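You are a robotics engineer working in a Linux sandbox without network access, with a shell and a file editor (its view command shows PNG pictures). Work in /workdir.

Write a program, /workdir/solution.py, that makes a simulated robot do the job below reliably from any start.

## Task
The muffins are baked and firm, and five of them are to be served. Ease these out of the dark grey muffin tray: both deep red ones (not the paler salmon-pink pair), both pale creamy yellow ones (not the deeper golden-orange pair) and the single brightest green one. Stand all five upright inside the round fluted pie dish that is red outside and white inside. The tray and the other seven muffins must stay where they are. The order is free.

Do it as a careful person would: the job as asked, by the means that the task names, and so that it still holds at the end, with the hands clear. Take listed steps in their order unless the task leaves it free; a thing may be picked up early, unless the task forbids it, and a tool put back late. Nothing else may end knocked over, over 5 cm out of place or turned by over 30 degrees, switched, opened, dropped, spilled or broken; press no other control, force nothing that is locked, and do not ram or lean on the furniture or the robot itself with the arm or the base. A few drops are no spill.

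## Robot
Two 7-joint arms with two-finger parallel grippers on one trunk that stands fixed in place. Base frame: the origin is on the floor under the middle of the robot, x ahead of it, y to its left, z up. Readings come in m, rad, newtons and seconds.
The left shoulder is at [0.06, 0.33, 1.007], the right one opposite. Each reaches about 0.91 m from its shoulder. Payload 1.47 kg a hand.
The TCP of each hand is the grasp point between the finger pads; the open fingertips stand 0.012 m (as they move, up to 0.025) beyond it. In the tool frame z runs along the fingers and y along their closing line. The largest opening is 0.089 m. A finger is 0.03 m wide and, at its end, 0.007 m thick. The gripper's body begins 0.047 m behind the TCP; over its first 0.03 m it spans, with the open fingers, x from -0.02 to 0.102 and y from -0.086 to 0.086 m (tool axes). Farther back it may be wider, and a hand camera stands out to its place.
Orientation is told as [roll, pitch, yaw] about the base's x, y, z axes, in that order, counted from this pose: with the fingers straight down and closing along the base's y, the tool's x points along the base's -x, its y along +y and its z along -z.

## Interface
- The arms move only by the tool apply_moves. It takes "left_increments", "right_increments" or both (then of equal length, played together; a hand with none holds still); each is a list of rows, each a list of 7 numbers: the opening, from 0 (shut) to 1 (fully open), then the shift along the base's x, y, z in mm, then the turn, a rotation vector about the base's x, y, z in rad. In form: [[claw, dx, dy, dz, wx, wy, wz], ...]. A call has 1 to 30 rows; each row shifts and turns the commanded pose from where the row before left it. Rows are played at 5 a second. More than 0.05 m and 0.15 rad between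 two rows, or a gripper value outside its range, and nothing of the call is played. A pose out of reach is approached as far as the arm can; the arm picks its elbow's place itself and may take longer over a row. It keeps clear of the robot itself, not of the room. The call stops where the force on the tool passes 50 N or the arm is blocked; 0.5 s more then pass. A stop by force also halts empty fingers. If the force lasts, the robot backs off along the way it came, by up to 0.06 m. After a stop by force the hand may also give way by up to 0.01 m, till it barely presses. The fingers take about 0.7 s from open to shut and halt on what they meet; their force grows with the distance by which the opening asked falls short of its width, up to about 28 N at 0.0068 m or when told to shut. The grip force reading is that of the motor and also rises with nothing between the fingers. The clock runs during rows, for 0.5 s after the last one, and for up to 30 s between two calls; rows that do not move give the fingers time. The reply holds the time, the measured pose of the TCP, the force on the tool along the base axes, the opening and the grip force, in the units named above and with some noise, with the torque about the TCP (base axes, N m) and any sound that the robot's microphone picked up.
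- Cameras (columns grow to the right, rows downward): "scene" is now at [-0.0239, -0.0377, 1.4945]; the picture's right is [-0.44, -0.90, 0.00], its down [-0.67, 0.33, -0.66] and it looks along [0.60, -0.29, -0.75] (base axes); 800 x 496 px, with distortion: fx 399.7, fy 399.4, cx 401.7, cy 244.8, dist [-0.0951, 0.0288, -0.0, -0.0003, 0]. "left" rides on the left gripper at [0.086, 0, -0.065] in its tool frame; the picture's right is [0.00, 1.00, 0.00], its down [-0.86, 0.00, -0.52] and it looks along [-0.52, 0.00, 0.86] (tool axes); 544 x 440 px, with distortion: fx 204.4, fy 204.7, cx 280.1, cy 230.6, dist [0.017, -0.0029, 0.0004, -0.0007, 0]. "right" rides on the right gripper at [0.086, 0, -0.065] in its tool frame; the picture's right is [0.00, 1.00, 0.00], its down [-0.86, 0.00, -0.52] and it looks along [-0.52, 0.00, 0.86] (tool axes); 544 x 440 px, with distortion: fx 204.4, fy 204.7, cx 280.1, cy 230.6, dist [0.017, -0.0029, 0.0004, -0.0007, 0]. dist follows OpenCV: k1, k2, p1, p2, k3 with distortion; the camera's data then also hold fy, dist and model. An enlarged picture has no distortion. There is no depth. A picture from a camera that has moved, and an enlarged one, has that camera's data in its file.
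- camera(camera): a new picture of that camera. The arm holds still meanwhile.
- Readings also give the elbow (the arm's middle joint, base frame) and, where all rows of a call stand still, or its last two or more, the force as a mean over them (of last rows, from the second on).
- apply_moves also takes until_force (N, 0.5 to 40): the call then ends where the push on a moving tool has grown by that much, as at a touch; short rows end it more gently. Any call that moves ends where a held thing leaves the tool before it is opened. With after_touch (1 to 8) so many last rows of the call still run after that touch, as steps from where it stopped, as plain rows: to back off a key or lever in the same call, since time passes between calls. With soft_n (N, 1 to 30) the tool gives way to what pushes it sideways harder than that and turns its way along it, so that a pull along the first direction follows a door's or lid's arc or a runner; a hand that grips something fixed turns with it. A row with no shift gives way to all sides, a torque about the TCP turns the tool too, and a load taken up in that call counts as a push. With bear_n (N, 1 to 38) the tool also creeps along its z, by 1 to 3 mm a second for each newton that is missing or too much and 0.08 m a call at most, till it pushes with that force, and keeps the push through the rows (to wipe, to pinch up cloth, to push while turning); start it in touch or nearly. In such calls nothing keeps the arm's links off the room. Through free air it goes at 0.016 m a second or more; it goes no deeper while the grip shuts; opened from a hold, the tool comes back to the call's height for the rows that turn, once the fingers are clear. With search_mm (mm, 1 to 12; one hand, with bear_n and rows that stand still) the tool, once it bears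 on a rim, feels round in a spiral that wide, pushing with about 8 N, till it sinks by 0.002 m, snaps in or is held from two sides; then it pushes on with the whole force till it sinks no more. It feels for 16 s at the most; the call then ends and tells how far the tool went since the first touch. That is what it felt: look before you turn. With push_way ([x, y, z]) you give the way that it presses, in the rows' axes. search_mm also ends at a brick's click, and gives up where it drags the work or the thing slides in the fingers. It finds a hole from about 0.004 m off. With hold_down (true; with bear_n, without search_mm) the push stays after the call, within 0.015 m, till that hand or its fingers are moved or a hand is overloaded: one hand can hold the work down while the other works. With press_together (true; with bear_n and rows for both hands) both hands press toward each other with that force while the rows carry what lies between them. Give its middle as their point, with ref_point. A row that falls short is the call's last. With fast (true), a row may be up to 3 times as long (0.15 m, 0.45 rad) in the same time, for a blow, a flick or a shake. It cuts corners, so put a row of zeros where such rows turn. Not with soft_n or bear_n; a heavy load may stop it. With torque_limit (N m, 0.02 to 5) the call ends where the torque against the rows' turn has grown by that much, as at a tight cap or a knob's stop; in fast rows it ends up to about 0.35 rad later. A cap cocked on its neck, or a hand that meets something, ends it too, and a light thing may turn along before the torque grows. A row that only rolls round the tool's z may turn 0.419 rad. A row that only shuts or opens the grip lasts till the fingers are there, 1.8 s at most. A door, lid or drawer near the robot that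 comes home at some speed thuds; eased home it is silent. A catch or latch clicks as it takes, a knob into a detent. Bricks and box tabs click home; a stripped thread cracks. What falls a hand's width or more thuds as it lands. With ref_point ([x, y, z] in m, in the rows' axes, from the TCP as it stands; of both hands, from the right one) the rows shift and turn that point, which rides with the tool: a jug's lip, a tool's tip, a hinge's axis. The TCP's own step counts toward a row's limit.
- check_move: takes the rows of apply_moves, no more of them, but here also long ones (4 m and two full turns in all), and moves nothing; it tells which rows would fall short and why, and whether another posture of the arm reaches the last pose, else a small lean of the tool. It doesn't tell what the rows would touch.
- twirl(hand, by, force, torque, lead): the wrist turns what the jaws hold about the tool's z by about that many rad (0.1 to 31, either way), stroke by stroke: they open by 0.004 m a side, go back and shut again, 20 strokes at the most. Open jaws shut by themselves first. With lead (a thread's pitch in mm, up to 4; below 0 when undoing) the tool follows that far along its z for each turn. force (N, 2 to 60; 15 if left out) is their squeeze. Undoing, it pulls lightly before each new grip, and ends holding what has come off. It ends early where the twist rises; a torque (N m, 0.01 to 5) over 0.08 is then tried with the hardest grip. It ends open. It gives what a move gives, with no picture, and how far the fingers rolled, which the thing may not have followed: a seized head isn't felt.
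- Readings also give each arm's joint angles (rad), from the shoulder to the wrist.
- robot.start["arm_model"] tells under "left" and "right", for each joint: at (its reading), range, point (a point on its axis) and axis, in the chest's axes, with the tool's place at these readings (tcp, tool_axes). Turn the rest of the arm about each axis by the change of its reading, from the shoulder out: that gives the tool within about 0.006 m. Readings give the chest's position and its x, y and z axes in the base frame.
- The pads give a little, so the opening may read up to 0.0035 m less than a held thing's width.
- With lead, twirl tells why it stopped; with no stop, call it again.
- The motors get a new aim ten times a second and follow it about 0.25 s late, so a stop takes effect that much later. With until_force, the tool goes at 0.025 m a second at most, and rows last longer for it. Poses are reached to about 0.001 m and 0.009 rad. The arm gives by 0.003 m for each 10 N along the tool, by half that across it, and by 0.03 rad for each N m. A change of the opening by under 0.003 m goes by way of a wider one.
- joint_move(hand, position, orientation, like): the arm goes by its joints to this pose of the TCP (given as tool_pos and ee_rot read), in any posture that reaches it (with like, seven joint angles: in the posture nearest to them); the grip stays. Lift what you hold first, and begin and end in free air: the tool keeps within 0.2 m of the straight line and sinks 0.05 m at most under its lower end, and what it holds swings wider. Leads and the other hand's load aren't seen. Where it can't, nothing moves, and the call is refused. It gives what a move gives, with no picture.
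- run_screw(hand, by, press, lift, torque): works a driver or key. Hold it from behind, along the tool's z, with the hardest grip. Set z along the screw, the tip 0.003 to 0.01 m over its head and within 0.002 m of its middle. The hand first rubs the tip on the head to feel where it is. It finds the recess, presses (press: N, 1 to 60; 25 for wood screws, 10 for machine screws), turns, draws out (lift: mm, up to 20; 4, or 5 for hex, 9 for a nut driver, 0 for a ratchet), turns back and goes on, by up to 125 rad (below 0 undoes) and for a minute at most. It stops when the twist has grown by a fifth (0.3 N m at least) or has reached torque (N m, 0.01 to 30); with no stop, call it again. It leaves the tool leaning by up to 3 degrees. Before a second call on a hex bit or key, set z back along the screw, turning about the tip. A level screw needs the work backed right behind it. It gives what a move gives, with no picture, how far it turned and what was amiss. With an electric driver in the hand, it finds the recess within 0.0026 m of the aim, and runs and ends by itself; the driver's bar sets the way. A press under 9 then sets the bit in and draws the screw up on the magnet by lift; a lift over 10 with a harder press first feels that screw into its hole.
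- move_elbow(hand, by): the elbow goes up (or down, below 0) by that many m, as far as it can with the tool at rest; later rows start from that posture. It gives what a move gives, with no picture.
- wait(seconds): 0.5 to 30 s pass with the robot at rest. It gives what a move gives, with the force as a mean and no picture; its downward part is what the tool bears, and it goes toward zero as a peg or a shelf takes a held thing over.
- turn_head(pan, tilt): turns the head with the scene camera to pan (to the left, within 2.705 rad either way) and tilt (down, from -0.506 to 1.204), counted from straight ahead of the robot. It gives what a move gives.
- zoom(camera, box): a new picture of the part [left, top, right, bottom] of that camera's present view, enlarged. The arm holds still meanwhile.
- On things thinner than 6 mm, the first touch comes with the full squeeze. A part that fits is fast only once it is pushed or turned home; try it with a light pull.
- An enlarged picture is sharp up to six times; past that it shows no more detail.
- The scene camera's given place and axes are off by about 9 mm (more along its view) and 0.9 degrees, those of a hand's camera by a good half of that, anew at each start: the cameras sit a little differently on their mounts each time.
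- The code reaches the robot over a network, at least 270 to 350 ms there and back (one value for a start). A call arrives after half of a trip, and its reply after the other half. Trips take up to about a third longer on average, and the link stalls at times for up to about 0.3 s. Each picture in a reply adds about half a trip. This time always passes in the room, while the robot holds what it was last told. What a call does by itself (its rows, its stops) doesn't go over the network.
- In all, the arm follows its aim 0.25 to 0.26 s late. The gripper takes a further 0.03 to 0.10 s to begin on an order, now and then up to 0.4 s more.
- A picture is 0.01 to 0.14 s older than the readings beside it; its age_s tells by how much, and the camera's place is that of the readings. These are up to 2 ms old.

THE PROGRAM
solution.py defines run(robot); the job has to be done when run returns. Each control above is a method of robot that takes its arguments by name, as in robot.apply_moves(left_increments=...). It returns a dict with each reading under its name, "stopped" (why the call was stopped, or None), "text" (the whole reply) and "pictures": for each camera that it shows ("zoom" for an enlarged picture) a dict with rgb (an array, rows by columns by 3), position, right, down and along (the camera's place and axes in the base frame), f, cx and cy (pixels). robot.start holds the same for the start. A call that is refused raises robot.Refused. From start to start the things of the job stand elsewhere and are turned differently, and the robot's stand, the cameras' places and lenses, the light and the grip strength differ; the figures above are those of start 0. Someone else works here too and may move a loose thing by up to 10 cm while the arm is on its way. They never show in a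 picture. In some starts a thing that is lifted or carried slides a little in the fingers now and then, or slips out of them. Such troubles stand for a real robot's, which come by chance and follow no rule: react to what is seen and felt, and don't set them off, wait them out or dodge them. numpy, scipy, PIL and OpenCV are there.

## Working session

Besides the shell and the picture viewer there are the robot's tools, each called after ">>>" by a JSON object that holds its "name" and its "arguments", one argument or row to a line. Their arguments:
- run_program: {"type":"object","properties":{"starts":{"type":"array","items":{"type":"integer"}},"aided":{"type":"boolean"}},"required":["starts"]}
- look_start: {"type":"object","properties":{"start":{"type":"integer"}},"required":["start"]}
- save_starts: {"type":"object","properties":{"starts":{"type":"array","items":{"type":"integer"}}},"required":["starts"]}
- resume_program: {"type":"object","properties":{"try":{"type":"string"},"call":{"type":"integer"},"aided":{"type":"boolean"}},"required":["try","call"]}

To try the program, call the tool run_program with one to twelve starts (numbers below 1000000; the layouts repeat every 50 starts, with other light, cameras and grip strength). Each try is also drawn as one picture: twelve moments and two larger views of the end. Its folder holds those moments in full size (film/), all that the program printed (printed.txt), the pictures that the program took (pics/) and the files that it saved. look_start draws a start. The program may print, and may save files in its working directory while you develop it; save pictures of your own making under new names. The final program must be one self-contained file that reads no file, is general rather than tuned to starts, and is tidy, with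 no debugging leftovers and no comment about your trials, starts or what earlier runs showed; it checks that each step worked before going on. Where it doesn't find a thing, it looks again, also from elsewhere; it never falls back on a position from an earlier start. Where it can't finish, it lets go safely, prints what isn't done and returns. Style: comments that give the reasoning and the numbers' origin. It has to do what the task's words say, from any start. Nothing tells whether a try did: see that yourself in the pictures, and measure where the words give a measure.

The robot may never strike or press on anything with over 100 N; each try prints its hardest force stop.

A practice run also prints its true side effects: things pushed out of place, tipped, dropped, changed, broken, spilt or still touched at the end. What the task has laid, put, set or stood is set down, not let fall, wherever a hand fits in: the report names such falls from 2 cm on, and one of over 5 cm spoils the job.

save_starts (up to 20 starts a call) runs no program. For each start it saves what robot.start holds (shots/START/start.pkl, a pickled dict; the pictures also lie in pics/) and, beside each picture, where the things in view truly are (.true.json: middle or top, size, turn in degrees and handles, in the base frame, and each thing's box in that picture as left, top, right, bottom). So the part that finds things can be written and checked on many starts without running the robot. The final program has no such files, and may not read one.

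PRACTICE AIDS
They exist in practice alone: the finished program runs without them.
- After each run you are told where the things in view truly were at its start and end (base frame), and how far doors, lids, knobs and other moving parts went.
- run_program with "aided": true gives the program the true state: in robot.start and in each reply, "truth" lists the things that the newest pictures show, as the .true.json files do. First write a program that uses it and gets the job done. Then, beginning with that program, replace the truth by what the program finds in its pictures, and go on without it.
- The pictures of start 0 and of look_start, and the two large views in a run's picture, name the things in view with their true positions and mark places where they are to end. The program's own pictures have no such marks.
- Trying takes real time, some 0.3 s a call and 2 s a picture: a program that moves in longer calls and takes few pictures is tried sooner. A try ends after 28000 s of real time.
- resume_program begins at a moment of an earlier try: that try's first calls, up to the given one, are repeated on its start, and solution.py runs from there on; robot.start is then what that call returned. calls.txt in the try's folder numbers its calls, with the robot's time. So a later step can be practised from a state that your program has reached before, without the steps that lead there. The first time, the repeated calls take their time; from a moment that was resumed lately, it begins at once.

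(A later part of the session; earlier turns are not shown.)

```bash
cd /workdir; for d in $(ls -d runs/010*); do echo $d; cut -c1-170 $d/printed.txt ; done
```

```text
runs/010_start1
VARIANT A
red muffin
in      cz 0.9844 F [-0.1, -0.3, 5.3] o 0.0480 gf 1.5 | m [  0  -1 986] top 1.004 REL -1.6 | tin [0 0 0] 0 
shut    cz 0.9828 F [0.1, -0.7, 7.0] o 0.0426 gf 3.4 | m [  0  -1 985] top 1.003 REL -2.2 | tin [0 0 0] 0 
lift    cz 1.0173 F [0.5, -0.6, -0.8] o 0.0418 gf 1.6 | m [   0    0 1015] top 1.033 REL 2.3 | tin [0 0 0] 0 
hold    cz 1.0170 F [-0.7, 0.8, -0.1] o 0.0418 gf 1.9 | m [   0    0 1014] top 1.032 REL 3.0 | tin [0 0 0] 0 
real 79.29681277275085
red muffin
in      cz 0.9850 F [0.1, 0.7, 4.5] o 0.0502 gf 1.1 | m [  0   1 985] top 1.002 REL 0.0 | tin [-2  0  0] 1 
shut    cz 0.9809 F [0.2, 0.2, 4.4] o 0.0429 gf 3.0 | m [  0   0 983] top 1.001 REL -2.1 | tin [-2  1  1] 2 
lift    cz 1.0174 F [1.1, -0.2, -0.4] o 0.0416 gf 1.8 | m [  -1   -1 1015] top 1.032 REL 2.4 | tin [-2  0  0] 0 
hold    cz 1.0179 F [0.0, -0.4, 0.1] o 0.0416 gf 1.1 | m [  -1   -1 1015] top 1.032 REL 2.9 | tin [-2  0  0] 0 
real 166.46241068840027
bright green muffin
in      cz 0.9855 F [-1.4, 1.4, 4.4] o 0.0494 gf 1.3 | m [  1   0 986] top 1.005 REL -0.5 | tin [-3  1 -1] 0 
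shut    cz 0.9822 F [0.9, 0.8, 6.6] o 0.0428 gf 3.2 | m [  1   0 985] top 1.004 REL -2.8 | tin [-3  1 -1] 0 
lift    cz 1.0181 F [0.8, 0.9, -0.6] o 0.0421 gf 2.1 | m [   0   -1 1016] top 1.035 REL 2.1 | tin [-3  1  0] 0 
hold    cz 1.0180 F [-0.1, 0.3, 0.0] o 0.0421 gf 1.5 | m [   0   -1 1015] top 1.034 REL 3.0 | tin [-3  1  0] 0 
real 245.7181797027588
runs/010_start10
VARIANT J5
red muffin
in      cz 0.9859 F [-0.3, 1.1, 4.5] o 0.0495 gf 0.6 | m [  0   0 986] top 1.004 REL -0.1 | tin [ 0  0 -1] 0 
[]
shut    cz 0.9851 F [-1.2, 0.2, 4.0] o 0.0426 gf 3.1 | m [  0   0 987] top 1.005 REL -1.9 | tin [0 0 0] 0 
lift    cz 1.0236 F [-0.5, -0.9, -0.5] o 0.0421 gf 2.1 | m [   1    1 1020] top 1.039 REL 3.6 | tin [0 0 0] 0 
hold    cz 1.0236 F [-0.2, -0.6, -0.8] o 0.0421 gf 2.2 | m [   1    1 1020] top 1.039 REL 3.6 | tin [0 0 0] 0 
real 90.88790488243103
red muffin
in      cz 0.9856 F [-0.2, 0.8, 4.7] o 0.0491 gf 2.1 | m [ -1   1 986] top 1.003 REL -0.4 | tin [0 0 0] 0 
[]
shut    cz 0.9851 F [-0.2, -0.2, 3.8] o 0.0426 gf 2.4 | m [ -1   1 986] top 1.004 REL -0.9 | tin [0 0 1] 0 
lift    cz 1.0018 F [0.2, 0.6, 0.9] o 0.0441 gf 0.1 | m [  1   2 988] top 1.005 REL 13.8 | tin [0 0 0] 0 stopped in row 6 (right hand): the held thing left the tool;
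hold    cz 1.0013 F [-0.5, -0.1, -0.2] o 0.0441 gf 0.0 | m [  1   2 988] top 1.005 REL 13.3 | tin [0 0 0] 0 
real 199.698805809021
bright green muffin
in      cz 0.9877 F [0.1, -1.2, 5.6] o 0.0493 gf 1.0 | m [  1  -1 987] top 1.006 REL 0.7 | tin [1 0 0] 0 
[]
shut    cz 0.9870 F [-0.8, -0.5, 5.0] o 0.0426 gf 2.3 | m [  1   0 987] top 1.006 REL -0.0 | tin [1 0 0] 0 
lift    cz 1.0262 F [0.2, -0.5, -0.2] o 0.0422 gf 1.4 | m [   1    0 1022] top 1.041 REL 4.2 | tin [1 0 0] 0 
hold    cz 1.0259 F [1.1, 0.4, -0.3] o 0.0422 gf 1.7 | m [   1    0 1021] top 1.040 REL 4.9 | tin [1 0 0] 0 
real 277.391569852829
runs/010_start14
VARIANT J8
red muffin
in      cz 0.9797 F [-1.3, -0.6, 7.6] o 0.0490 gf 0.8 | m [  1  -1 983] top 1.000 REL -3.3 | tin [ 0  0 -4] 0 
[]
shut    cz 0.9790 F [0.8, 1.5, 7.5] o 0.0427 gf 4.1 | m [  2   0 982] top 1.000 REL -3.0 | tin [ 0  0 -4] 0 
lift    cz 1.0141 F [0.5, -0.1, -0.8] o 0.0417 gf 2.4 | m [   1    0 1013] top 1.031 REL 1.1 | tin [0 0 0] 0 
hold    cz 1.0141 F [0.0, -0.2, 0.3] o 0.0417 gf 2.1 | m [   1    0 1012] top 1.031 REL 2.1 | tin [0 0 0] 0 
real 106.99754524230957
red muffin
in      cz 0.9747 F [-1.9, 2.4, 7.6] o 0.0494 gf 0.5 | m [ -1   0 975] top 0.993 REL -0.3 | tin [-2  0  0] 5 
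[]
shut    cz 0.9740 F [0.1, 0.2, 5.6] o 0.0414 gf 3.3 | m [  0   0 974] top 0.991 REL -0.0 | tin [-2  0  2] 6 
lift    cz 1.0077 F [-0.8, 0.0, 0.4] o 0.0407 gf 2.1 | m [   0    0 1004] top 1.022 REL 3.7 | tin [-1 -1  0] 0 
hold    cz 1.0079 F [0.1, 0.0, -0.7] o 0.0407 gf 1.6 | m [   1    0 1003] top 1.021 REL 4.9 | tin [-1 -1  0] 0 
real 233.48465704917908
bright green muffin
in      cz 0.9811 F [1.6, -0.5, 5.5] o 0.0501 gf 0.2 | m [ -1   0 985] top 1.003 REL -3.9 | tin [-1 -1 -3] 0 
[]
shut    cz 0.9803 F [-0.1, 1.2, 6.9] o 0.0419 gf 3.0 | m [ -1   1 984] top 1.003 REL -3.7 | tin [-1 -1 -3] 0 
lift    cz 1.0179 F [-0.4, 0.1, -0.9] o 0.0412 gf 2.3 | m [   0    2 1018] top 1.037 REL -0.1 | tin [-1 -1  0] 0 
hold    cz 1.0177 F [-0.6, -0.3, -0.4] o 0.0412 gf 2.8 | m [   0    2 1017] top 1.036 REL 0.7 | tin [-1 -1  0] 0 
real 326.6581470966339
runs/010_start16
VARIANT K
red muffin
in      cz 0.9938 F [1.1, -0.3, 2.5] o 0.0608 gf 0.2 | m [  0  -1 986] top 1.003 REL 7.8 | tin [ 0  0 -2] 0 
in      cz 0.9901 F [-0.4, 0.2, 5.8] o 0.0586 gf 1.0 | m [  0  -1 983] top 1.000 REL 7.1 | tin [ 0  0 -5] 0 
in      cz 0.9846 F [-0.6, 0.4, 6.6] o 0.0537 gf 0.1 | m [  0  -1 983] top 1.000 REL 1.6 | tin [ 0  0 -4] 0 
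in      cz 0.9819 F [0.9, 0.1, 6.5] o 0.0505 gf 0.2 | m [  0  -1 982] top 1.000 REL -0.1 | tin [ 0  0 -4] 0 
in      cz 0.9793 F [0.8, 0.0, 7.5] o 0.0465 gf 3.2 | m [  0  -1 982] top 1.000 REL -2.7 | tin [ 0  0 -4] 0 
shut    cz 0.9791 F [-0.7, -1.6, 10.5] o 0.0411 gf 3.6 | m [  0  -1 982] top 1.000 REL -2.9 | tin [ 0  0 -4] 0 
lift    cz 1.0124 F [0.4, -0.9, -0.1] o 0.0405 gf 2.1 | m [  -1    0 1010] top 1.028 REL 2.4 | tin [0 0 0] 0 
hold    cz 1.0121 F [0.2, 0.2, -0.4] o 0.0398 gf 2.0 | m [  -1    0 1009] top 1.027 REL 3.1 | tin [0 0 0] 0 
real 104.02835178375244
red muffin
in      cz 0.9937 F [0.2, -0.1, 2.1] o 0.0610 gf 0.2 | m [  1   0 985] top 1.003 REL 8.7 | tin [-1  0 -2] 0 
in      cz 0.9885 F [0.4, 0.9, 2.7] o 0.0576 gf 0.5 | m [  0   0 981] top 0.998 REL 7.5 | tin [-2  0 -2] 2 
in      cz 0.9839 F [0.9, -1.3, 4.7] o 0.0539 gf 0.0 | m [ -1   1 980] top 0.997 REL 3.9 | tin [-2  0 -1] 3 
in      cz 0.9816 F [-0.2, 0.3, 4.9] o 0.0507 gf 1.3 | m [  0   1 980] top 0.998 REL 1.6 | tin [-2  0  0] 3 
in      cz 0.9796 F [-0.6, 0.8, 4.2] o 0.0478 gf 2.0 | m [ -1   0 981] top 0.998 REL -1.4 | tin [-2  0  2] 3 
shut    cz 0.9788 F [-0.9, 0.0, 4.8] o 0.0410 gf 3.2 | m [ -1   1 980] top 0.998 REL -1.2 | tin [-2  0  4] 4 
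lift    cz 1.0165 F [0.4, -0.5, -0.6] o 0.0407 gf 1.8 | m [  -1    0 1013] top 1.031 REL 3.5 | tin [-1  0  0] 0 
hold    cz 1.0163 F [0.1, -0.5, 0.5] o 0.0407 gf 1.5 | m [  -2    0 1012] top 1.030 REL 4.3 | tin [-1  0  0] 0 
real 219.62220883369446
bright green muffin
in      cz 0.9940 F [-1.4, 0.3, 2.9] o 0.0613 gf 0.1 | m [  0  -1 986] top 1.005 REL 8.0 | tin [-2  0 -2] 0 
in      cz 0.9895 F [-2.3, -1.3, 5.9] o 0.0576 gf 1.2 | m [  0  -2 983] top 1.001 REL 6.5 | tin [-2  0 -6] 0 
in      cz 0.9842 F [1.3, -0.4, 5.8] o 0.0542 gf 0.7 | m [  1  -1 983] top 1.001 REL 1.2 | tin [-2  0 -5] 0 
in      cz 0.9819 F [2.3, -0.2, 6.0] o 0.0505 gf 0.6 | m [  0  -1 983] top 1.002 REL -1.1 | tin [-2  0 -4] 0 
in      cz 0.9797 F [1.1, -1.3, 6.8] o 0.0460 gf 1.6 | m [  0  -1 983] top 1.001 REL -3.3 | tin [-3  0 -4] 0 
shut    cz 0.9792 F [-1.4, -0.6, 7.2] o 0.0414 gf 4.2 | m [ -1  -1 982] top 1.001 REL -2.8 | tin [-3  0 -4] 0 
lift    cz 1.0134 F [-0.8, 0.5, -1.1] o 0.0409 gf 1.9 | m [  -2    1 1011] top 1.031 REL 2.4 | tin [-3  1  0] 0 
hold    cz 1.0135 F [0.4, 0.5, 0.4] o 0.0409 gf 2.1 | m [  -2    1 1011] top 1.030 REL 2.5 | tin [-3  1  0] 0 
real 316.42328691482544
runs/010_start3
VARIANT B
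red muffin
in      cz 0.9823 F [0.7, 1.2, 6.2] o 0.0504 gf 0.3 | m [  1  -1 984] top 1.002 REL -1.7 | tin [ 0  0 -3] 0 
shut    cz 0.9817 F [0.9, 0.1, 5.2] o 0.0444 gf 3.3 | m [  1  -1 985] top 1.002 REL -3.3 | tin [ 0  0 -2] 0 
lift    cz 1.0200 F [1.0, 0.6, 0.8] o 0.0439 gf 2.0 | m [  -1    0 1019] top 1.037 REL 1.0 | tin [0 0 0] 0 
hold    cz 1.0195 F [0.5, 0.6, 0.5] o 0.0439 gf 1.8 | m [  -2    0 1018] top 1.036 REL 1.5 | tin [0 0 0] 0 
real 96.78911304473877
red muffin
in      cz 0.9816 F [0.2, -0.4, 3.7] o 0.0509 gf 0.3 | m [ -2  -1 980] top 0.997 REL 1.6 | tin [-3  2  3] 4 
shut    cz 0.9813 F [-0.4, -0.7, 4.2] o 0.0435 gf 2.2 | m [ -2  -1 981] top 0.998 REL 0.3 | tin [-3  2  4] 4 
lift    cz 1.0185 F [0.3, 0.4, -0.8] o 0.0433 gf 1.1 | m [  -2   -2 1013] top 1.031 REL 5.5 | tin [-2  1  0] 0 
hold    cz 1.0184 F [0.2, 0.3, 0.5] o 0.0433 gf 1.8 | m [  -2   -2 1013] top 1.030 REL 5.4 | tin [-2  1  0] 0 
real 204.79342579841614
bright green muffin
in      cz 0.9829 F [1.4, 0.7, 5.1] o 0.0499 gf 0.0 | m [  0  -1 985] top 1.003 REL -2.1 | tin [-3  1 -2] 0 
shut    cz 0.9816 F [1.3, 0.2, 6.5] o 0.0441 gf 2.6 | m [ -1  -2 985] top 1.004 REL -3.4 | tin [-3  1 -2] 0 
lift    cz 1.0182 F [-0.3, -0.5, -1.0] o 0.0436 gf 1.9 | m [  -4   -2 1016] top 1.035 REL 2.2 | tin [-3  1  0] 0 
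hold    cz 1.0181 F [0.1, -0.3, -1.3] o 0.0436 gf 1.8 | m [  -4   -2 1015] top 1.034 REL 3.1 | tin [-3  1  0] 0 
real 316.6227641105652
runs/010_start6
VARIANT C
red muffin
in      cz 0.9905 F [0.7, -1.3, 2.6] o 0.0482 gf 0.3 | m [  2   1 987] top 1.005 REL 3.5 | tin [0 0 0] 0 
in      cz 0.9836 F [-2.7, -2.2, 4.8] o 0.0482 gf 1.0 | m [  5   5 986] top 1.004 REL -2.4 | tin [ 1  1 -1] 0 
shut    cz 0.9812 F [-3.5, -2.8, 6.3] o 0.0446 gf 3.0 | m [  6   6 985] top 1.003 REL -3.8 | tin [ 1  1 -2] 0 
lift    cz 1.0188 F [-0.2, 0.0, -0.6] o 0.0431 gf 0.8 | m [   6    6 1014] top 1.037 REL 4.8 | tin [1 1 0] 0 
hold    cz 1.0182 F [0.1, 0.2, -0.3] o 0.0431 gf 0.9 | m [   6    6 1011] top 1.036 REL 7.2 | tin [1 1 0] 0 
real 93.33902072906494
red muffin
in      cz 0.9903 F [0.6, -1.3, 1.6] o 0.0493 gf 0.0 | m [  1   0 986] top 1.003 REL 4.3 | tin [ 1  1 -1] 0 
in      cz 0.9818 F [0.2, -3.1, 4.1] o 0.0493 gf 0.4 | m [  8   8 981] top 0.998 REL 0.8 | tin [-5  1  1] 3 
shut    cz 0.9813 F [0.5, -1.5, 3.9] o 0.0437 gf 1.4 | m [  8   8 981] top 0.999 REL 0.3 | tin [-5  1  2] 3 
lift    cz 1.0199 F [-0.3, 0.5, 0.5] o 0.0433 gf 0.1 | m [ 10   4 988] top 1.005 REL 31.9 | tin [-4  1  0] 0 
hold    cz 1.0199 F [-0.6, -0.2, 0.3] o 0.0433 gf 0.1 | m [ 10   4 988] top 1.005 REL 31.9 | tin [-4  1  0] 0 
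real 165.80917716026306
bright green muffin
in      cz 0.9902 F [0.1, -1.2, 2.4] o 0.0484 gf 0.3 | m [  1   0 986] top 1.005 REL 4.2 | tin [-5  2 -2] 0 
in      cz 0.9834 F [-3.0, -2.9, 4.8] o 0.0491 gf 1.6 | m [  4   4 986] top 1.005 REL -2.6 | tin [-5  2 -1] 0 
shut    cz 0.9818 F [-3.1, -3.6, 6.2] o 0.0444 gf 2.9 | m [  4   5 985] top 1.005 REL -3.2 | tin [-5  2 -2] 0 
lift    cz 1.0188 F [0.4, 0.9, -0.1] o 0.0440 gf 0.0 | m [  5   5 997] top 1.026 REL 21.8 | tin [-5  2  0] 0 stopped in row 7 (right hand): the held thing left the tool;
hold    cz 1.0187 F [-0.8, 0.2, -0.4] o 0.0440 gf 0.1 | m [  5   5 997] top 1.026 REL 21.7 | tin [-5  2  0] 0 
real 244.6766173839569
runs/010_start8
VARIANT E
red muffin
in      cz 0.9843 F [-0.7, 0.8, 5.4] o 0.0507 gf 1.0 | m [  1  -2 984] top 1.002 REL 0.3 | tin [ 0  0 -3] 0 
shut    cz 0.9824 F [0.4, -0.8, 8.0] o 0.0421 gf 3.7 | m [  1  -1 985] top 1.003 REL -2.6 | tin [ 0  0 -1] 0 
out     cz 0.9943 F [-0.3, -0.1, 0.4] o 0.0646 gf 0.1 | m [ -2   0 988] top 1.006 REL 6.3 | tin [-2  1  0] 0 
in      cz 0.9833 F [-1.6, 0.5, 4.1] o 0.0495 gf 0.3 | m [ -1  -1 985] top 1.003 REL -1.7 | tin [-2  1 -1] 0 
shut    cz 0.9816 F [-1.1, 1.0, 5.1] o 0.0423 gf 2.8 | m [  0  -1 985] top 1.003 REL -3.4 | tin [-2  1 -2] 0 
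lift    cz 1.0197 F [0.2, 0.3, -0.2] o 0.0419 gf 2.1 | m [   1   -1 1019] top 1.037 REL 0.7 | tin [-2  1  0] 0 
hold    cz 1.0194 F [0.4, 0.7, -0.7] o 0.0419 gf 1.5 | m [   1   -1 1018] top 1.036 REL 1.4 | tin [-2  1  0] 0 
real 124.28582787513733
red muffin
in      cz 0.9845 F [0.1, 0.0, 4.3] o 0.0493 gf 1.8 | m [  1   0 985] top 1.002 REL -0.5 | tin [-2  0  0] 1 
shut    cz 0.9812 F [1.1, -0.9, 4.5] o 0.0432 gf 2.5 | m [  1   1 983] top 1.000 REL -1.8 | tin [-2  0  2] 2 
out     cz 0.9967 F [0.7, 0.8, 0.3] o 0.0639 gf 0.2 | m [ -2   0 988] top 1.005 REL 8.7 | tin [-3  1  0] 0 
in      cz 0.9829 F [-1.0, 1.1, 4.0] o 0.0501 gf 0.0 | m [ -2  -1 985] top 1.002 REL -2.1 | tin [-3  1 -2] 0 
shut    cz 0.9816 F [-0.7, -0.1, 4.8] o 0.0433 gf 2.5 | m [ -2  -1 984] top 1.002 REL -2.4 | tin [-3  1  0] 1 
lift    cz 1.0187 F [0.0, 0.9, 0.0] o 0.0428 gf 1.8 | m [  -2   -1 1017] top 1.035 REL 1.7 | tin [-3  1  0] 0 
hold    cz 1.0185 F [-0.2, 0.6, 0.0] o 0.0428 gf 1.5 | m [  -2   -1 1016] top 1.034 REL 2.5 | tin [-3  1  0] 0 
real 245.6907901763916
bright green muffin
in      cz 0.9850 F [1.5, -0.5, 4.5] o 0.0505 gf 0.2 | m [  0  -1 985] top 1.003 REL -0.0 | tin [-3  0 -3] 0 
shut    cz 0.9821 F [-0.3, -0.1, 6.6] o 0.0423 gf 3.4 | m [  0   0 985] top 1.004 REL -2.9 | tin [-3  0 -1] 0 
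out     cz 0.9953 F [-0.9, 0.5, 0.1] o 0.0642 gf 0.0 | m [ -3   1 988] top 1.007 REL 7.3 | tin [-5  1  0] 0 
in      cz 0.9825 F [-1.3, 1.0, 4.1] o 0.0500 gf 0.2 | m [ -2   0 985] top 1.004 REL -2.5 | tin [-5  1 -2] 0 
shut    cz 0.9821 F [-0.6, 0.8, 4.1] o 0.0427 gf 2.5 | m [ -1   0 985] top 1.004 REL -2.9 | tin [-5  1 -1] 0 
lift    cz 1.0193 F [0.1, -0.8, -0.4] o 0.0422 gf 1.9 | m [  -1    0 1019] top 1.038 REL 0.3 | tin [-5  1  0] 0 
hold    cz 1.0191 F [-0.8, 0.0, 0.6] o 0.0422 gf 1.8 | m [  -1    0 1018] top 1.037 REL 1.1 | tin [-5  1  0] 0 
real 345.599497795105
runs/010_start9
VARIANT F
red muffin
in      cz 0.9851 F [-0.7, 0.5, 5.3] o 0.0488 gf 1.5 | m [  0   0 985] top 1.003 REL 0.1 | tin [ 0  0 -2] 0 
shut    cz 0.9826 F [-0.8, 0.5, 6.0] o 0.0447 gf 2.0 | m [  0   0 984] top 1.002 REL -1.4 | tin [ 0  0 -2] 0 
lift    cz 1.0178 F [-0.1, 0.7, 0.1] o 0.0442 gf 1.0 | m [   0   -1 1014] top 1.032 REL 3.8 | tin [0 0 0] 0 
hold    cz 1.0177 F [-0.5, 0.2, -0.4] o 0.0442 gf 1.1 | m [   0   -1 1014] top 1.031 REL 3.7 | tin [0 0 0] 0 
real 74.3130099773407
red muffin
in      cz 0.9838 F [-1.2, 0.2, 4.3] o 0.0506 gf 0.8 | m [ -1   0 983] top 1.000 REL 0.8 | tin [-1  0  0] 1 
shut    cz 0.9805 F [-0.7, 0.8, 4.1] o 0.0447 gf 3.2 | m [ -1   0 981] top 0.998 REL -0.5 | tin [-1  1  3] 3 
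lift    cz 1.0182 F [-0.2, 0.8, -0.6] o 0.0436 gf 1.5 | m [  -1    0 1014] top 1.032 REL 4.2 | tin [-1  0  0] 0 
hold    cz 1.0185 F [-0.2, -0.2, -0.8] o 0.0436 gf 1.2 | m [  -1    0 1014] top 1.032 REL 4.5 | tin [-1  0  0] 0 
real 150.58125376701355
bright green muffin
in      cz 0.9855 F [0.3, -0.2, 4.8] o 0.0509 gf 1.5 | m [  0  -1 985] top 1.003 REL 0.5 | tin [-2  1 -2] 0 
shut    cz 0.9828 F [0.5, 0.3, 6.7] o 0.0447 gf 2.9 | m [  0  -1 985] top 1.004 REL -2.2 | tin [-2  1 -1] 0 
lift    cz 1.0170 F [0.2, 0.0, -0.7] o 0.0445 gf 0.6 | m [  -2    0 1014] top 1.033 REL 3.0 | tin [-2  1  0] 0 
hold    cz 1.0166 F [-1.4, -0.2, -0.4] o 0.0445 gf 1.2 | m [  -2    0 1013] top 1.032 REL 3.6 | tin [-2  1  0] 0 
real 224.57975387573242
```

```bash
cd /workdir && ls && ls runs dev && cat dev/lib.py && cat dev/e7.py
```

```text
dev
pics
runs
shots
solution.py
start0
dev:
e1.py
e2.py
e3.py
e4.py
e5.py
e6.py
e7.py
lib.py
m.png
mont.py
summ.py
summ2.py

runs:
003_start0
004_start7
005_start7
006_start7
007_start7
008_start12
008_start7
009_start12
009_start7
010_start1
010_start10
010_start14
010_start16
010_start3
010_start6
010_start8
010_start9
import numpy as np, cv2, pickle
from scipy.spatial.transform import Rotation as Rot
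R0=np.diag([-1.,1.,-1.])
def rpy2R(rpy): return Rot.from_euler('xyz',rpy).as_matrix()@R0
def ori(yaw=0,pitch=0,roll=0): return rpy2R([roll,pitch,yaw])
class Arm:
    def __init__(s,robot,hand='right'):
        s.r=robot; s.h=hand; s.last=robot.start; s.claw=min(1,s.last[hand+'_opening']/0.0886); s.sync()
    def sync(s):
        s.p=s.pos.copy(); s.R=s.rot.copy()
    @property
    def pos(s): return np.array(s.last[s.h+'_tool_pos'])
    @property
    def rot(s): return rpy2R(s.last[s.h+'_ee_rot'])
    @property
    def force(s): return np.array(s.last[s.h+'_wrist_force'])
    @property
    def opening(s): return s.last[s.h+'_opening']
    def show(s,tag=''):
        l=s.last;h=s.h
        print(tag,'t',l['clock'],'pos',l[h+'_tool_pos'],'rot',l[h+'_ee_rot'],'F',l[h+'_wrist_force'],'T',l[h+'_ft_torque'],'open',l[h+'_opening'],'gf',l[h+'_gripper_force'],'stop',l['stopped'],list(l.get('pictures',{})))
    def rows(s,rows,**k):
        s.last=s.r.apply_moves(**{s.h+'_increments':[[float(x) for x in r] for r in rows]},**k); s.claw=rows[-1][0]; return s.last
    def go(s,p=None,R=None,claw=None,step=0.04,astep=0.14,still=0,**k):
        s.sync()
        p=s.p if p is None else np.array(p,float); R=s.R if R is None else R
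        claw=s.claw if claw is None else claw
        d=p-s.p; w=Rot.from_matrix(R@s.R.T).as_rotvec()
        n=max(1,int(np.ceil(max(np.linalg.norm(d)/step,np.linalg.norm(w)/astep))))
        rows=[[claw,*(d/n*1000),*(w/n)]]*n+[[claw,0,0,0,0,0,0]]*still
        while rows:
            s.rows(rows[:30],**k); rows=rows[30:]
            if s.last['stopped']: break
        return s.last
    def grip(s,claw,n=2,**k): return s.rows([[claw,0,0,0,0,0,0]]*n,**k)
def things(rep,name): return [t for t in rep['truth'] if t['name']==name] if isinstance(rep['truth'],list) else None
def save(name,o): pickle.dump(o,open(name+'.pkl','wb'))
def reach(o): return np.interp(o,[0,0.0443,0.0532,0.0581,0.0619,0.0671,0.071,0.0801,0.0888],[.0243,.0236,.0225,.0216,.0207,.0196,.0185,.0159,.0124])
def touch(a,depth=0.03,f=2.5,step=1.0):
    n=int(depth*1000/step)
    while n>0:
        k=min(n,30); n-=k
        r=a.rows([[a.claw,0,0,-step,0,0,0]]*k,until_force=f)
        if r['stopped']: break
    a.show('  touch')
def tr(rep,key='muffin'):
    return [(t['name'],t.get('centre',t.get('top')),t.get('top_z'),t.get('tilt')) for t in rep['truth'] if key in t['name']]
def near(rep,p):
    L=[t for t in rep['truth'] if t['name'].endswith('muffin')]
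    t=min(L,key=lambda t:np.linalg.norm(np.array(t['centre'])[:2]-np.array(p)[:2])); return {k:v for k,v in t.items() if k!='box'}
def lean(psi,th):
    return Rot.from_euler('z',psi,degrees=True).as_matrix()@Rot.from_euler('y',-th,degrees=True).as_matrix()@np.diag([1.,-1.,-1.])
def corner(o): return np.array([-0.015,0,reach(o)])
def cpos(a): return a.pos+a.rot@corner(a.opening)
def sh(a,tag=''):
    l=a.last;h=a.h
    print('%-10s'%tag,'t',l['clock'],'cor',np.round(cpos(a),4),'F',l[h+'_wrist_force'],'open',l[h+'_opening'],'gf',l[h+'_gripper_force'],'elb',np.round(l[h+'_elbow'],2),(l['stopped'] or '')[:70])
def goc(a,c,R,o,**k): return a.go(np.array(c)-R@corner(o),R,claw=min(1,o/0.0888),**k)
def touch(a,depth=0.03,f=2.5,step=1.0):
    n=int(round(depth*1000/step))
    while n>0:
        k=min(n,30); n-=k
        r=a.rows([[a.claw,0,0,-step,0,0,0]]*k,until_force=f)
        if r['stopped']: break
    sh(a,' touch')
def path(a,R,pts,still=2,**k):
    """pts: list of (corner xyz, opening), one row each"""
    a.sync(); p=a.p; rows=[]
    for c,o in pts:
        q=np.array(c)-R@corner(o); rows.append([o/0.0888,*((q-p)*1000),0,0,0]); p=q
    return a.rows(rows+[[rows[-1][0],0,0,0,0,0,0]]*still,**k)
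def st(a,xy):
    t=near(a.last,xy); tin=[u for u in a.last['truth'] if u['name']=='muffin tin']
    print('      ',t['name'],t['centre'],'rimz',[c[2] for c in t.get('corners',[])],'top',t.get('top_z'),'tin',[(u['centre'],u.get('tilt')) for u in tin])
import time
LOG=[]
def snap(a,tag,box=None):
    t=time.time()
    r=a.r.camera(camera='right') if box is None else a.r.zoom(camera='right',box=box)
    d=dict(a.last); d.update(r); d['tag']=tag; LOG.append(d); 
    print('   snap',tag,'real %.1f'%(time.time()-t),[k for k in r if k not in ('text',)][:5],len(r))
    return d
def which(robot,starts):
    k=robot.start['left_tool_pos']
    return min(starts,key=lambda s:np.linalg.norm(np.array(KEYS[s])-k))
KEYS= {0: [0.3621, 0.1493, 1.2271], 1: [0.3523, 0.1704, 1.2693], 2: [0.3437, 0.1875, 1.1965], 3: [0.357, 0.161, 1.1735], 4: [0.3613, 0.1513, 1.1859], 5: [0.3606, 0.1527, 1.2424], 6: [0.3609, 0.1522, 1.2186], 7: [0.3755, 0.1116, 1.1659], 8: [0.3355, 0.2022, 1.2674], 9: [0.367, 0.1364, 1.1833], 10: [0.3386, 0.1971, 1.211], 11: [0.3672, 0.1352, 1.1971], 12: [0.3554, 0.2965, 1.2315], 13: [0.3316, 0.2082, 1.2518], 14: [0.3305, 0.2103, 1.1945], 15: [0.3512, 0.1729, 1.2571], 16: [0.3391, 0.1956, 1.2647], 17: [0.3331, 0.2059, 1.2396], 18: [0.3245, 0.219, 1.2327], 19: [0.3501, 0.1758, 1.2211], 20: [0.3596, 0.1552, 1.1662], 21: [0.3252, 0.2181, 1.2443], 22: [0.337, 0.1994, 1.2625], 23: [0.3535, 0.1684, 1.2431], 24: [0.3425, 0.1901, 1.1976], 25: [0.3529, 0.1698, 1.2211], 26: [0.3627, 0.1475, 1.26], 27: [0.317, 0.2302, 1.1973], 28: [0.3732, 0.1188, 1.1757], 29: [0.3447, 0.1854, 1.2021], 30: [0.349, 0.1771, 1.2317], 31: [0.3529, 0.1696, 1.1944], 32: [0.3548, 0.1658, 1.2103], 33: [0.344, 0.1871, 1.2576], 34: [0.36, 0.1545, 1.1903], 35: [0.3467, 0.1819, 1.2701], 36: [0.4379, 0.4567, 1.1905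], 37: [0.3638, 0.1445, 1.2377], 38: [0.3365, 0.3177, 1.2316], 39: [0.3907, 0.2482, 1.2114]}
def run(robot):
    T0=time.time()
    V={1:'A',3:'B',6:'C',8:'E',9:'F',10:'J5',14:'J8',16:'K'}
    v=V[which(robot,V)]; print('VARIANT',v)
    a=Arm(robot)
    tin=np.array([t for t in robot.start['truth'] if t['name']=='muffin tin'][0]['centre'])
    a.go([tin[0]-0.03,tin[1]-0.03,1.15],lean(50,31),step=0.045,astep=0.149); robot.camera(camera='right')
    def info(tag,xy):
        t=near(a.last,xy); u=[u for u in a.last['truth'] if u['name']=='muffin tin'][0]; c=cpos(a); l=a.last
        print('%-7s cz %.4f F %s o %.4f gf %.1f | m %s top %.3f REL %.1f | tin %s %s %s'%(tag,c[2],l['right_wrist_force'],a.opening,l['right_gripper_force'],np.round((np.array(t['centre'])-[*xy,0])*1000).astype(int),t['top_z'],(c[2]-t['centre'][2])*1000,np.round((np.array(u['centre'])-tin)*1000).astype(int),u['tilt'],(l['stopped'] or '')[:60]))
    for dx,dy in [(-0.0835,0.042),(-0.0835,0.126),(0,-0.042)]:
        x,y,_=near(a.last,tin[:2]+[dx,dy])['centre'] if 'truth' in a.last else (0,0,0)
        th=30 if v=='F' else 45
        R=lean(50,th); h=np.array([np.cos(np.radians(50)),np.sin(np.radians(50)),0]); C=lambda z,f=0: np.array([x,y,z])+f*h
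        goc(a,C(1.03),R,0.064,step=0.045,astep=0.149,still=1); goc(a,C(1.001),R,0.060 if v[0]=='J' else 0.064,step=0.015,still=1); print(near(a.last,(x,y))['name'])
        wide=[(0.996,0.061),(0.993,0.061),(0.991,0.0575),(0.988,0.0575),(0.986,0.054),(0.984,0.054),(0.982,0.0505),(0.981,0.0505)]
        if v in 'AFE':
            for rep in range(2 if v=='E' else 1):
                if rep: 
                    path(a,R,[(C(0.986),0.044),(C(0.991),0.044),(C(0.994),0.044),(C(0.998),0.064),(C(1.0),0.064)]); info('out',(x,y))
                path(a,R,[(C(z),o) for z,o in wide]); info('in',(x,y))
                path(a,R,[(C(0.981),0.044)]); info('shut',(x,y))
        elif v=='K':
            for z,o in wide[1::2]:
                path(a,R,[(C(z),o)],still=3); info('in',(x,y))
            path(a,R,[(C(0.979),0.047)],still=3); info('in',(x,y))
            path(a,R,[(C(0.979),0.040)]); info('shut',(x,y))
        elif v=='B':
            for z,o,roll in [(0.995,0.061,6),(0.993,0.0575,-6),(0.990,0.054,6),(0.987,0.054,-6),(0.985,0.0505,5),(0.982,0.0505,0)]:
                R2=Rot.from_rotvec(h*np.radians(roll)).as_matrix()@R
                goc(a,C(z),R2,o,still=1,astep=0.11)
            info('in',(x,y))
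            path(a,R,[(C(0.981),0.044)]); info('shut',(x,y))
        elif v=='C':
            path(a,R,[(C(1.0,-0.012),0.056),(C(0.996,-0.012),0.056),(C(0.994,-0.012),0.052),(C(0.991,-0.011),0.052),(C(0.989,-0.009),0.0485)]); info('in',(x,y))
            path(a,R,[(C(0.987,-0.006),0.0485),(C(0.985,-0.003),0.0485),(C(0.983,0),0.0485),(C(0.982,0.003),0.0485)]); info('in',(x,y))
            path(a,R,[(C(0.981,0.003),0.044)]); info('shut',(x,y))
        elif v[0]=='J':
            rows=[]
            for o,n in [(0.060,5),(0.0567,4),(0.0534,4),(0.050,4)]: rows+=[[o/0.0888,0,0,0,0,0,0]]*n
            r=a.rows(rows,bear_n=int(v[1]),push_way=[0,0,-1]); info('in',(x,y)); print([l for l in r['text'].split('\n') if ':' not in l or 'bear' in l or 'crept' in l])
            a.rows([[0.044/0.0888,0,0,0,0,0,0]]*3); info('shut',(x,y))
        a.rows([[a.claw,0,0,4,0,0,0]]*5+[[a.claw,0,0,10,0,0,0]]*2); info('lift',(x,y))
        a.grip(a.claw,8); info('hold',(x,y))
        a.rows([[a.claw,0,0,-7,0,0,0]]*4+[[0.064/0.0888,0,0,0,0,0,0]]*2+[[0.064/0.0888,0,0,12,0,0,0]]*3); print('real',time.time()-T0)
    goc(a,[tin[0]-0.04,tin[1]+0.04,1.07],lean(50,31),0.0888); robot.camera(camera='right')
```

```bash
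cd /workdir && for f in dev/e5.py dev/e6.py; do echo "== $f"; cat $f; done; cat dev/mont.py; cat shots/0/pics/000_scene.true.json | head -c 3000
```

```text
== dev/e5.py
def run(robot):
    a=Arm(robot)
    a.go([0.47,-0.3,1.15],lean(110,0))
    a.go([0.47,-0.3,1.15],lean(45,20))
    robot.camera(camera='right')
    V=[((0.519,-0.288),40,[(0.996,0.062),(0.993,0.058),(0.990,0.054),(0.987,0.050),(0.987,0.046)]),
       ((0.519,-0.372),40,[(0.996,0.062),(0.993,0.056),(0.990,0.056),(0.987,0.052),(0.984,0.048),(0.984,0.044),(0.984,0.040)]),
       ((0.436,-0.288),0,[(0.996,0.062),(0.995,0.054),(0.993,0.050),(0.990,0.046),(0.988,0.042),(0.988,0.038)])]
    for (x,y),th,seq in V:
        R=lean(45,th)
        goc(a,[x,y,1.04],R,0.064); goc(a,[x,y,1.002],R,0.064,still=2); sh(a,'over')
        for z,o in seq:
            path(a,R,[([x,y,z],o)],still=3); sh(a,'%.3f %.3f'%(z,o)); st(a,(x,y))
        r=robot.zoom(camera='right',box=[170,170,390,350])
        a.rows([[a.claw,0,0,2,0,0,0]]*7+[[a.claw,0,0,0,0,0,0]]*2); sh(a,'lift 14'); st(a,(x,y))
        a.rows([[a.claw,0,0,5,0,0,0]]*6+[[a.claw,0,0,0,0,0,0]]*2); sh(a,'lift 44'); st(a,(x,y))
        r=robot.zoom(camera='right',box=[170,170,390,350]); st(a,(x,y))
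        a.rows([[a.claw,0,0,-5,0,0,0]]*7)
        a.grip(0.72,3)
        goc(a,[x,y,1.04],R,0.064)
== dev/e6.py
def run(robot):
    try: run2(robot)
    finally: save('log',LOG)
def run2(robot):
    T0=time.time()
    a=Arm(robot)
    S=robot.start['truth']
    tin=np.array([t for t in S if t['name']=='muffin tin'][0]['centre'])
    dish=np.array([t for t in S if t['name']=='pie dish'][0]['top'])
    LOG.append(dict(robot.start,tag='start'))
    a.go([tin[0]-0.04,tin[1],1.17],lean(120,15),step=0.045,astep=0.149); sh(a); print(time.time()-T0); snap(a,'s1')
    a.go([tin[0]-0.03,tin[1]-0.03,1.15],lean(50,31),step=0.045,astep=0.149); sh(a); print(time.time()-T0); snap(a,'s2')
    V=[('red muffin',0,40,[(0.996,0.062),(0.993,0.058),(0.990,0.054),(0.987,0.050)],0.049),
       ('red muffin',1,45,[(0.996,0.062),(0.993,0.058),(0.990,0.054),(0.987,0.051),(0.984,0.048)],0.045),
       ('yellow muffin',0,45,[(0.996,0.062),(0.993,0.058),(0.990,0.054),(0.987,0.051),(0.984,0.048),(0.981,0.046)],0.045),
       ('yellow muffin',1,45,[(0.996,0.062),(0.993,0.058),(0.990,0.055),(0.987,0.053),(0.984,0.051),(0.981,0.049)],0.045),
       ('bright green muffin',0,45,[(0.996,0.062),(0.993,0.058),(0.990,0.054),(0.987,0.051),(0.984,0.048),(0.981,0.046),(0.978,0.044)],0.042)]
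    M={}
    for t in LOG[-1]['truth']: M.setdefault(t['name'],[]).append(t.get('centre'))
    az=np.degrees(np.arctan2(dish[1]+0.33,dish[0]-0.06))
    psd=az+np.interp(np.hypot(dish[1]+0.33,dish[0]-0.06),[0.45,0.62],[50,0])
    for k,(nm,i,th,seq,oc) in enumerate(V):
        x,y,_=sorted(M[nm],key=lambda c:c[1])[i]
        x,y,_=near(a.last,(x,y))['centre'] if k==0 else (x,y,0)
        R=lean(50,th)
        goc(a,[x,y,1.04],R,0.066,step=0.045,astep=0.149); sh(a,'hover'); d=snap(a,'hover%d'%k)
        x,y,_=near(d,(x,y))['centre']
        goc(a,[x,y,1.002],R,0.064,step=0.02); sh(a,'over')
        path(a,R,[([x,y,z],o) for z,o in seq],still=1); sh(a,'in'); st(a,(x,y))
        if seq[-1][1]-oc>0.0015: path(a,R,[([x,y,seq[-1][0]],oc)],still=1); sh(a,'shut'); st(a,(x,y))
        a.rows([[a.claw,0,0,4,0,0,0]]*5+[[a.claw,0,0,10,0,0,0]]*4); sh(a,'lift'); st(a,(x,y)); print(time.time()-T0)
        d=snap(a,'held%d'%k)
        rel=cpos(a)[2]-near(d,(x,y))['centre'][2]; print('REL',round(rel,4))
        if rel>0.02: continue
        R=lean(psd,th)
        goc(a,[dish[0],dish[1],1.045],R,oc,step=0.04,astep=0.14); sh(a,'dish'); d=snap(a,'dish%d'%k); st(a,cpos(a))
        dd=[t for t in d['truth'] if t['name']=='pie dish']; print(dd if k==0 else ''); dish=np.array(dd[0].get('top',dd[0].get('centre')))
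        an=np.radians(psd+[0,72,-72,144,-144][k]); q=dish[:2]+0.063*np.array([np.cos(an),np.sin(an)])
        goc(a,[*q,1.03],R,oc); goc(a,[*q,0.98],R,oc,step=0.02); sh(a,'low'); st(a,q)
        touch(a,0.02,f=1.5,step=2); st(a,q)
        a.grip(0.066/0.0888,2); sh(a,'open'); st(a,q)
        goc(a,[*q,1.06],R,0.066,step=0.02); st(a,q); snap(a,'placed%d'%k); print(time.time()-T0)
    goc(a,[dish[0],dish[1],1.13],lean(psd,31),0.0888); snap(a,'end'); snap(a,'endz',[190,140,370,300])
    save('log',LOG)
import sys
from PIL import Image
fs=sys.argv[3:]; nc=int(sys.argv[1]); sc=float(sys.argv[2])
ims=[Image.open(f).convert('RGB') for f in fs]
ims=[i.resize((int(i.width*sc),int(i.height*sc)),Image.LANCZOS) for i in ims]
w=max(i.width for i in ims);h=max(i.height for i in ims)
W=Image.new('RGB',(w*nc,h*((len(ims)+nc-1)//nc)))
for k,i in enumerate(ims): W.paste(i,((k%nc)*w,(k//nc)*h))
W.save('/workdir/dev/m.png'); print(W.size)
{"time_s": 0.0, "things": [{"name": "bright green muffin", "centre": [0.519, -0.372, 0.989], "corners": [[0.547, -0.379, 0.996], [0.524, -0.343, 0.996], [0.491, -0.365, 0.996], [0.512, -0.4, 0.996]], "top_z": 1.007, "box": [424, 166, 456, 187]}, {"name": "pie dish", "top": [0.477, -0.697, 0.947], "size": [0.158, 0.158], "yaw": 4.0}, {"name": "yellow muffin", "centre": [0.519, -0.288, 0.989], "corners": [[0.548, -0.293, 0.996], [0.524, -0.259, 0.996], [0.491, -0.281, 0.996], [0.514, -0.317, 0.996]], "top_z": 1.008, "box": [384, 180, 418, 199]}, {"name": "yellow muffin", "centre": [0.519, -0.205, 0.989], "corners": [[0.548, -0.201, 0.996], [0.514, -0.177, 0.997], [0.491, -0.21, 0.996], [0.524, -0.233, 0.996]], "top_z": 1.009, "box": [343, 188, 378, 212]}, {"name": "red muffin", "centre": [0.436, -0.288, 0.989], "corners": [[0.467, -0.283, 0.995], [0.434, -0.259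, 0.995], [0.407, -0.291, 0.996], [0.439, -0.317, 0.995]], "top_z": 1.006, "box": [403, 203, 439, 228]}, {"name": "red muffin", "centre": [0.436, -0.204, 0.988], "corners": [[0.466, -0.199, 0.994], [0.432, -0.175, 0.995], [0.406, -0.207, 0.995], [0.438, -0.233, 0.995]], "top_z": 1.005, "box": [359, 216, 396, 244]}, {"name": "pink muffin", "centre": [0.436, -0.372, 0.989], "corners": [[0.466, -0.38, 0.995], [0.441, -0.343, 0.996], [0.406, -0.367, 0.996], [0.428, -0.401, 0.995]], "top_z": 1.007, "box": [444, 190, 479, 214]}, {"name": "muffin tin", "centre": [0.519, -0.33, 0.982], "size": [0.34, 0.267, 0.029], "yaw": -90.0, "tilt": 0, "foot_top_z": [0.968, 0.997], "box": [331, 132, 524, 254]}, {"name": "olive green muffin", "centre": [0.603, -0.205, 0.989], "corners": [[0.634, -0.212, 0.995], [0.608, -0.175, 0.995], [0.573, -0.197, 0.995], [0.596, -0.233, 0.995]], "top_z": 1.007, "box": [330, 168, 362, 185]}, {"name": "oven glove", "centre": [0.519, -0.329, 0.954], "size": [0.292, 0.18, 0.028], "yaw": 0.0, "tilt": 0, "foot_top_z": [0.94, 0.968], "box": [421, 219, 494, 259]}, {"name": "olive green muffin", "centre": [0.603, -0.288, 0.989], "corners": [[0.633, -0.282, 0.995], [0.598, -0.259, 0.995], [0.574, -0.293, 0.995], [0.608, -0.316, 0.995]], "top_z": 1.007, "box": [369, 162, 382, 172]}, {"name": "pink muffin", "centre": [0.435, -0.454, 0.987], "corners": [[0.464, -0.459, 0.994], [0.443, -0.425, 0.994], [0.407, -0.45, 0.994], [0.43, -0.484, 0.994]], "top_z": 1.005, "box": [482, 180, 515, 201]}, {"name": "orange muffin", "centre": [0.603, -0.372, 0.989], "corners": [[0.631, -0.379, 0.996], [0.61, -0.344, 0.996], [0.575, -0.365, 0.996], [0.596, -0.4, 0.996]], "top_z": 1.008, "box": [411, 145, 436, 163]}, {"name": "cooker front right knob", "centre": [0.477, -0.075, 0.825],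 "handles": [[0.477, -0.075, 0.825]], "moves": "turns", "axis": [1.0, 0.0, 0.0], "pivot": [0.491, -0.075, 0.825], "now": 0.0, "shut_open": [0.0, 160.0], "box": [302, 283, 323, 307]}, {"name": "pale green muffin", "centre": [0.519, -0.455, 0.988], "corners": [[0.55, -0.45, 0.995], [0.517, -0.426, 0.995], [0.489, -0.46, 0.995], 
```

```bash
cd /workdir && ls runs/009_start7/pics runs/009_start12/pics | head -80; python dev/mont.py 3 1 $(ls runs/009_start7/pics/*right.png | head -6)
```

```text
runs/009_start12/pics:
000_left.json
000_left.png
000_right.json
000_right.png
000_scene.json
000_scene.png
002_right.json
002_right.png
005_right.json
005_right.png
007_right.json
007_right.png
012_right.json
012_right.png
014_right.json
014_right.png
021_right.json
021_right.png
023_right.json
023_right.png
028_right.json
028_right.png
031_right.json
031_right.png
038_right.json
038_right.png
041_right.json
041_right.png
047_right.json
047_right.png
050_right.json
050_right.png
057_right.json
057_right.png
060_right.json
060_right.png
066_right.json
066_right.png
069_right.json
069_right.png
076_right.json
076_right.png
079_right.json
079_right.png
080_zoom.json
080_zoom.png

runs/009_start7/pics:
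000_left.json
000_left.png
000_right.json
000_right.png
000_scene.json
000_scene.png
002_right.json
002_right.png
005_right.json
005_right.png
007_right.json
007_right.png
012_right.json
012_right.png
014_right.json
014_right.png
021_right.json
021_right.png
023_right.json
023_right.png
031_right.json
031_right.png
034_right.json
034_right.png
039_right.json
039_right.png
042_right.json
042_right.png
049_right.json
049_right.png
052_right.json
(1632, 880)
```

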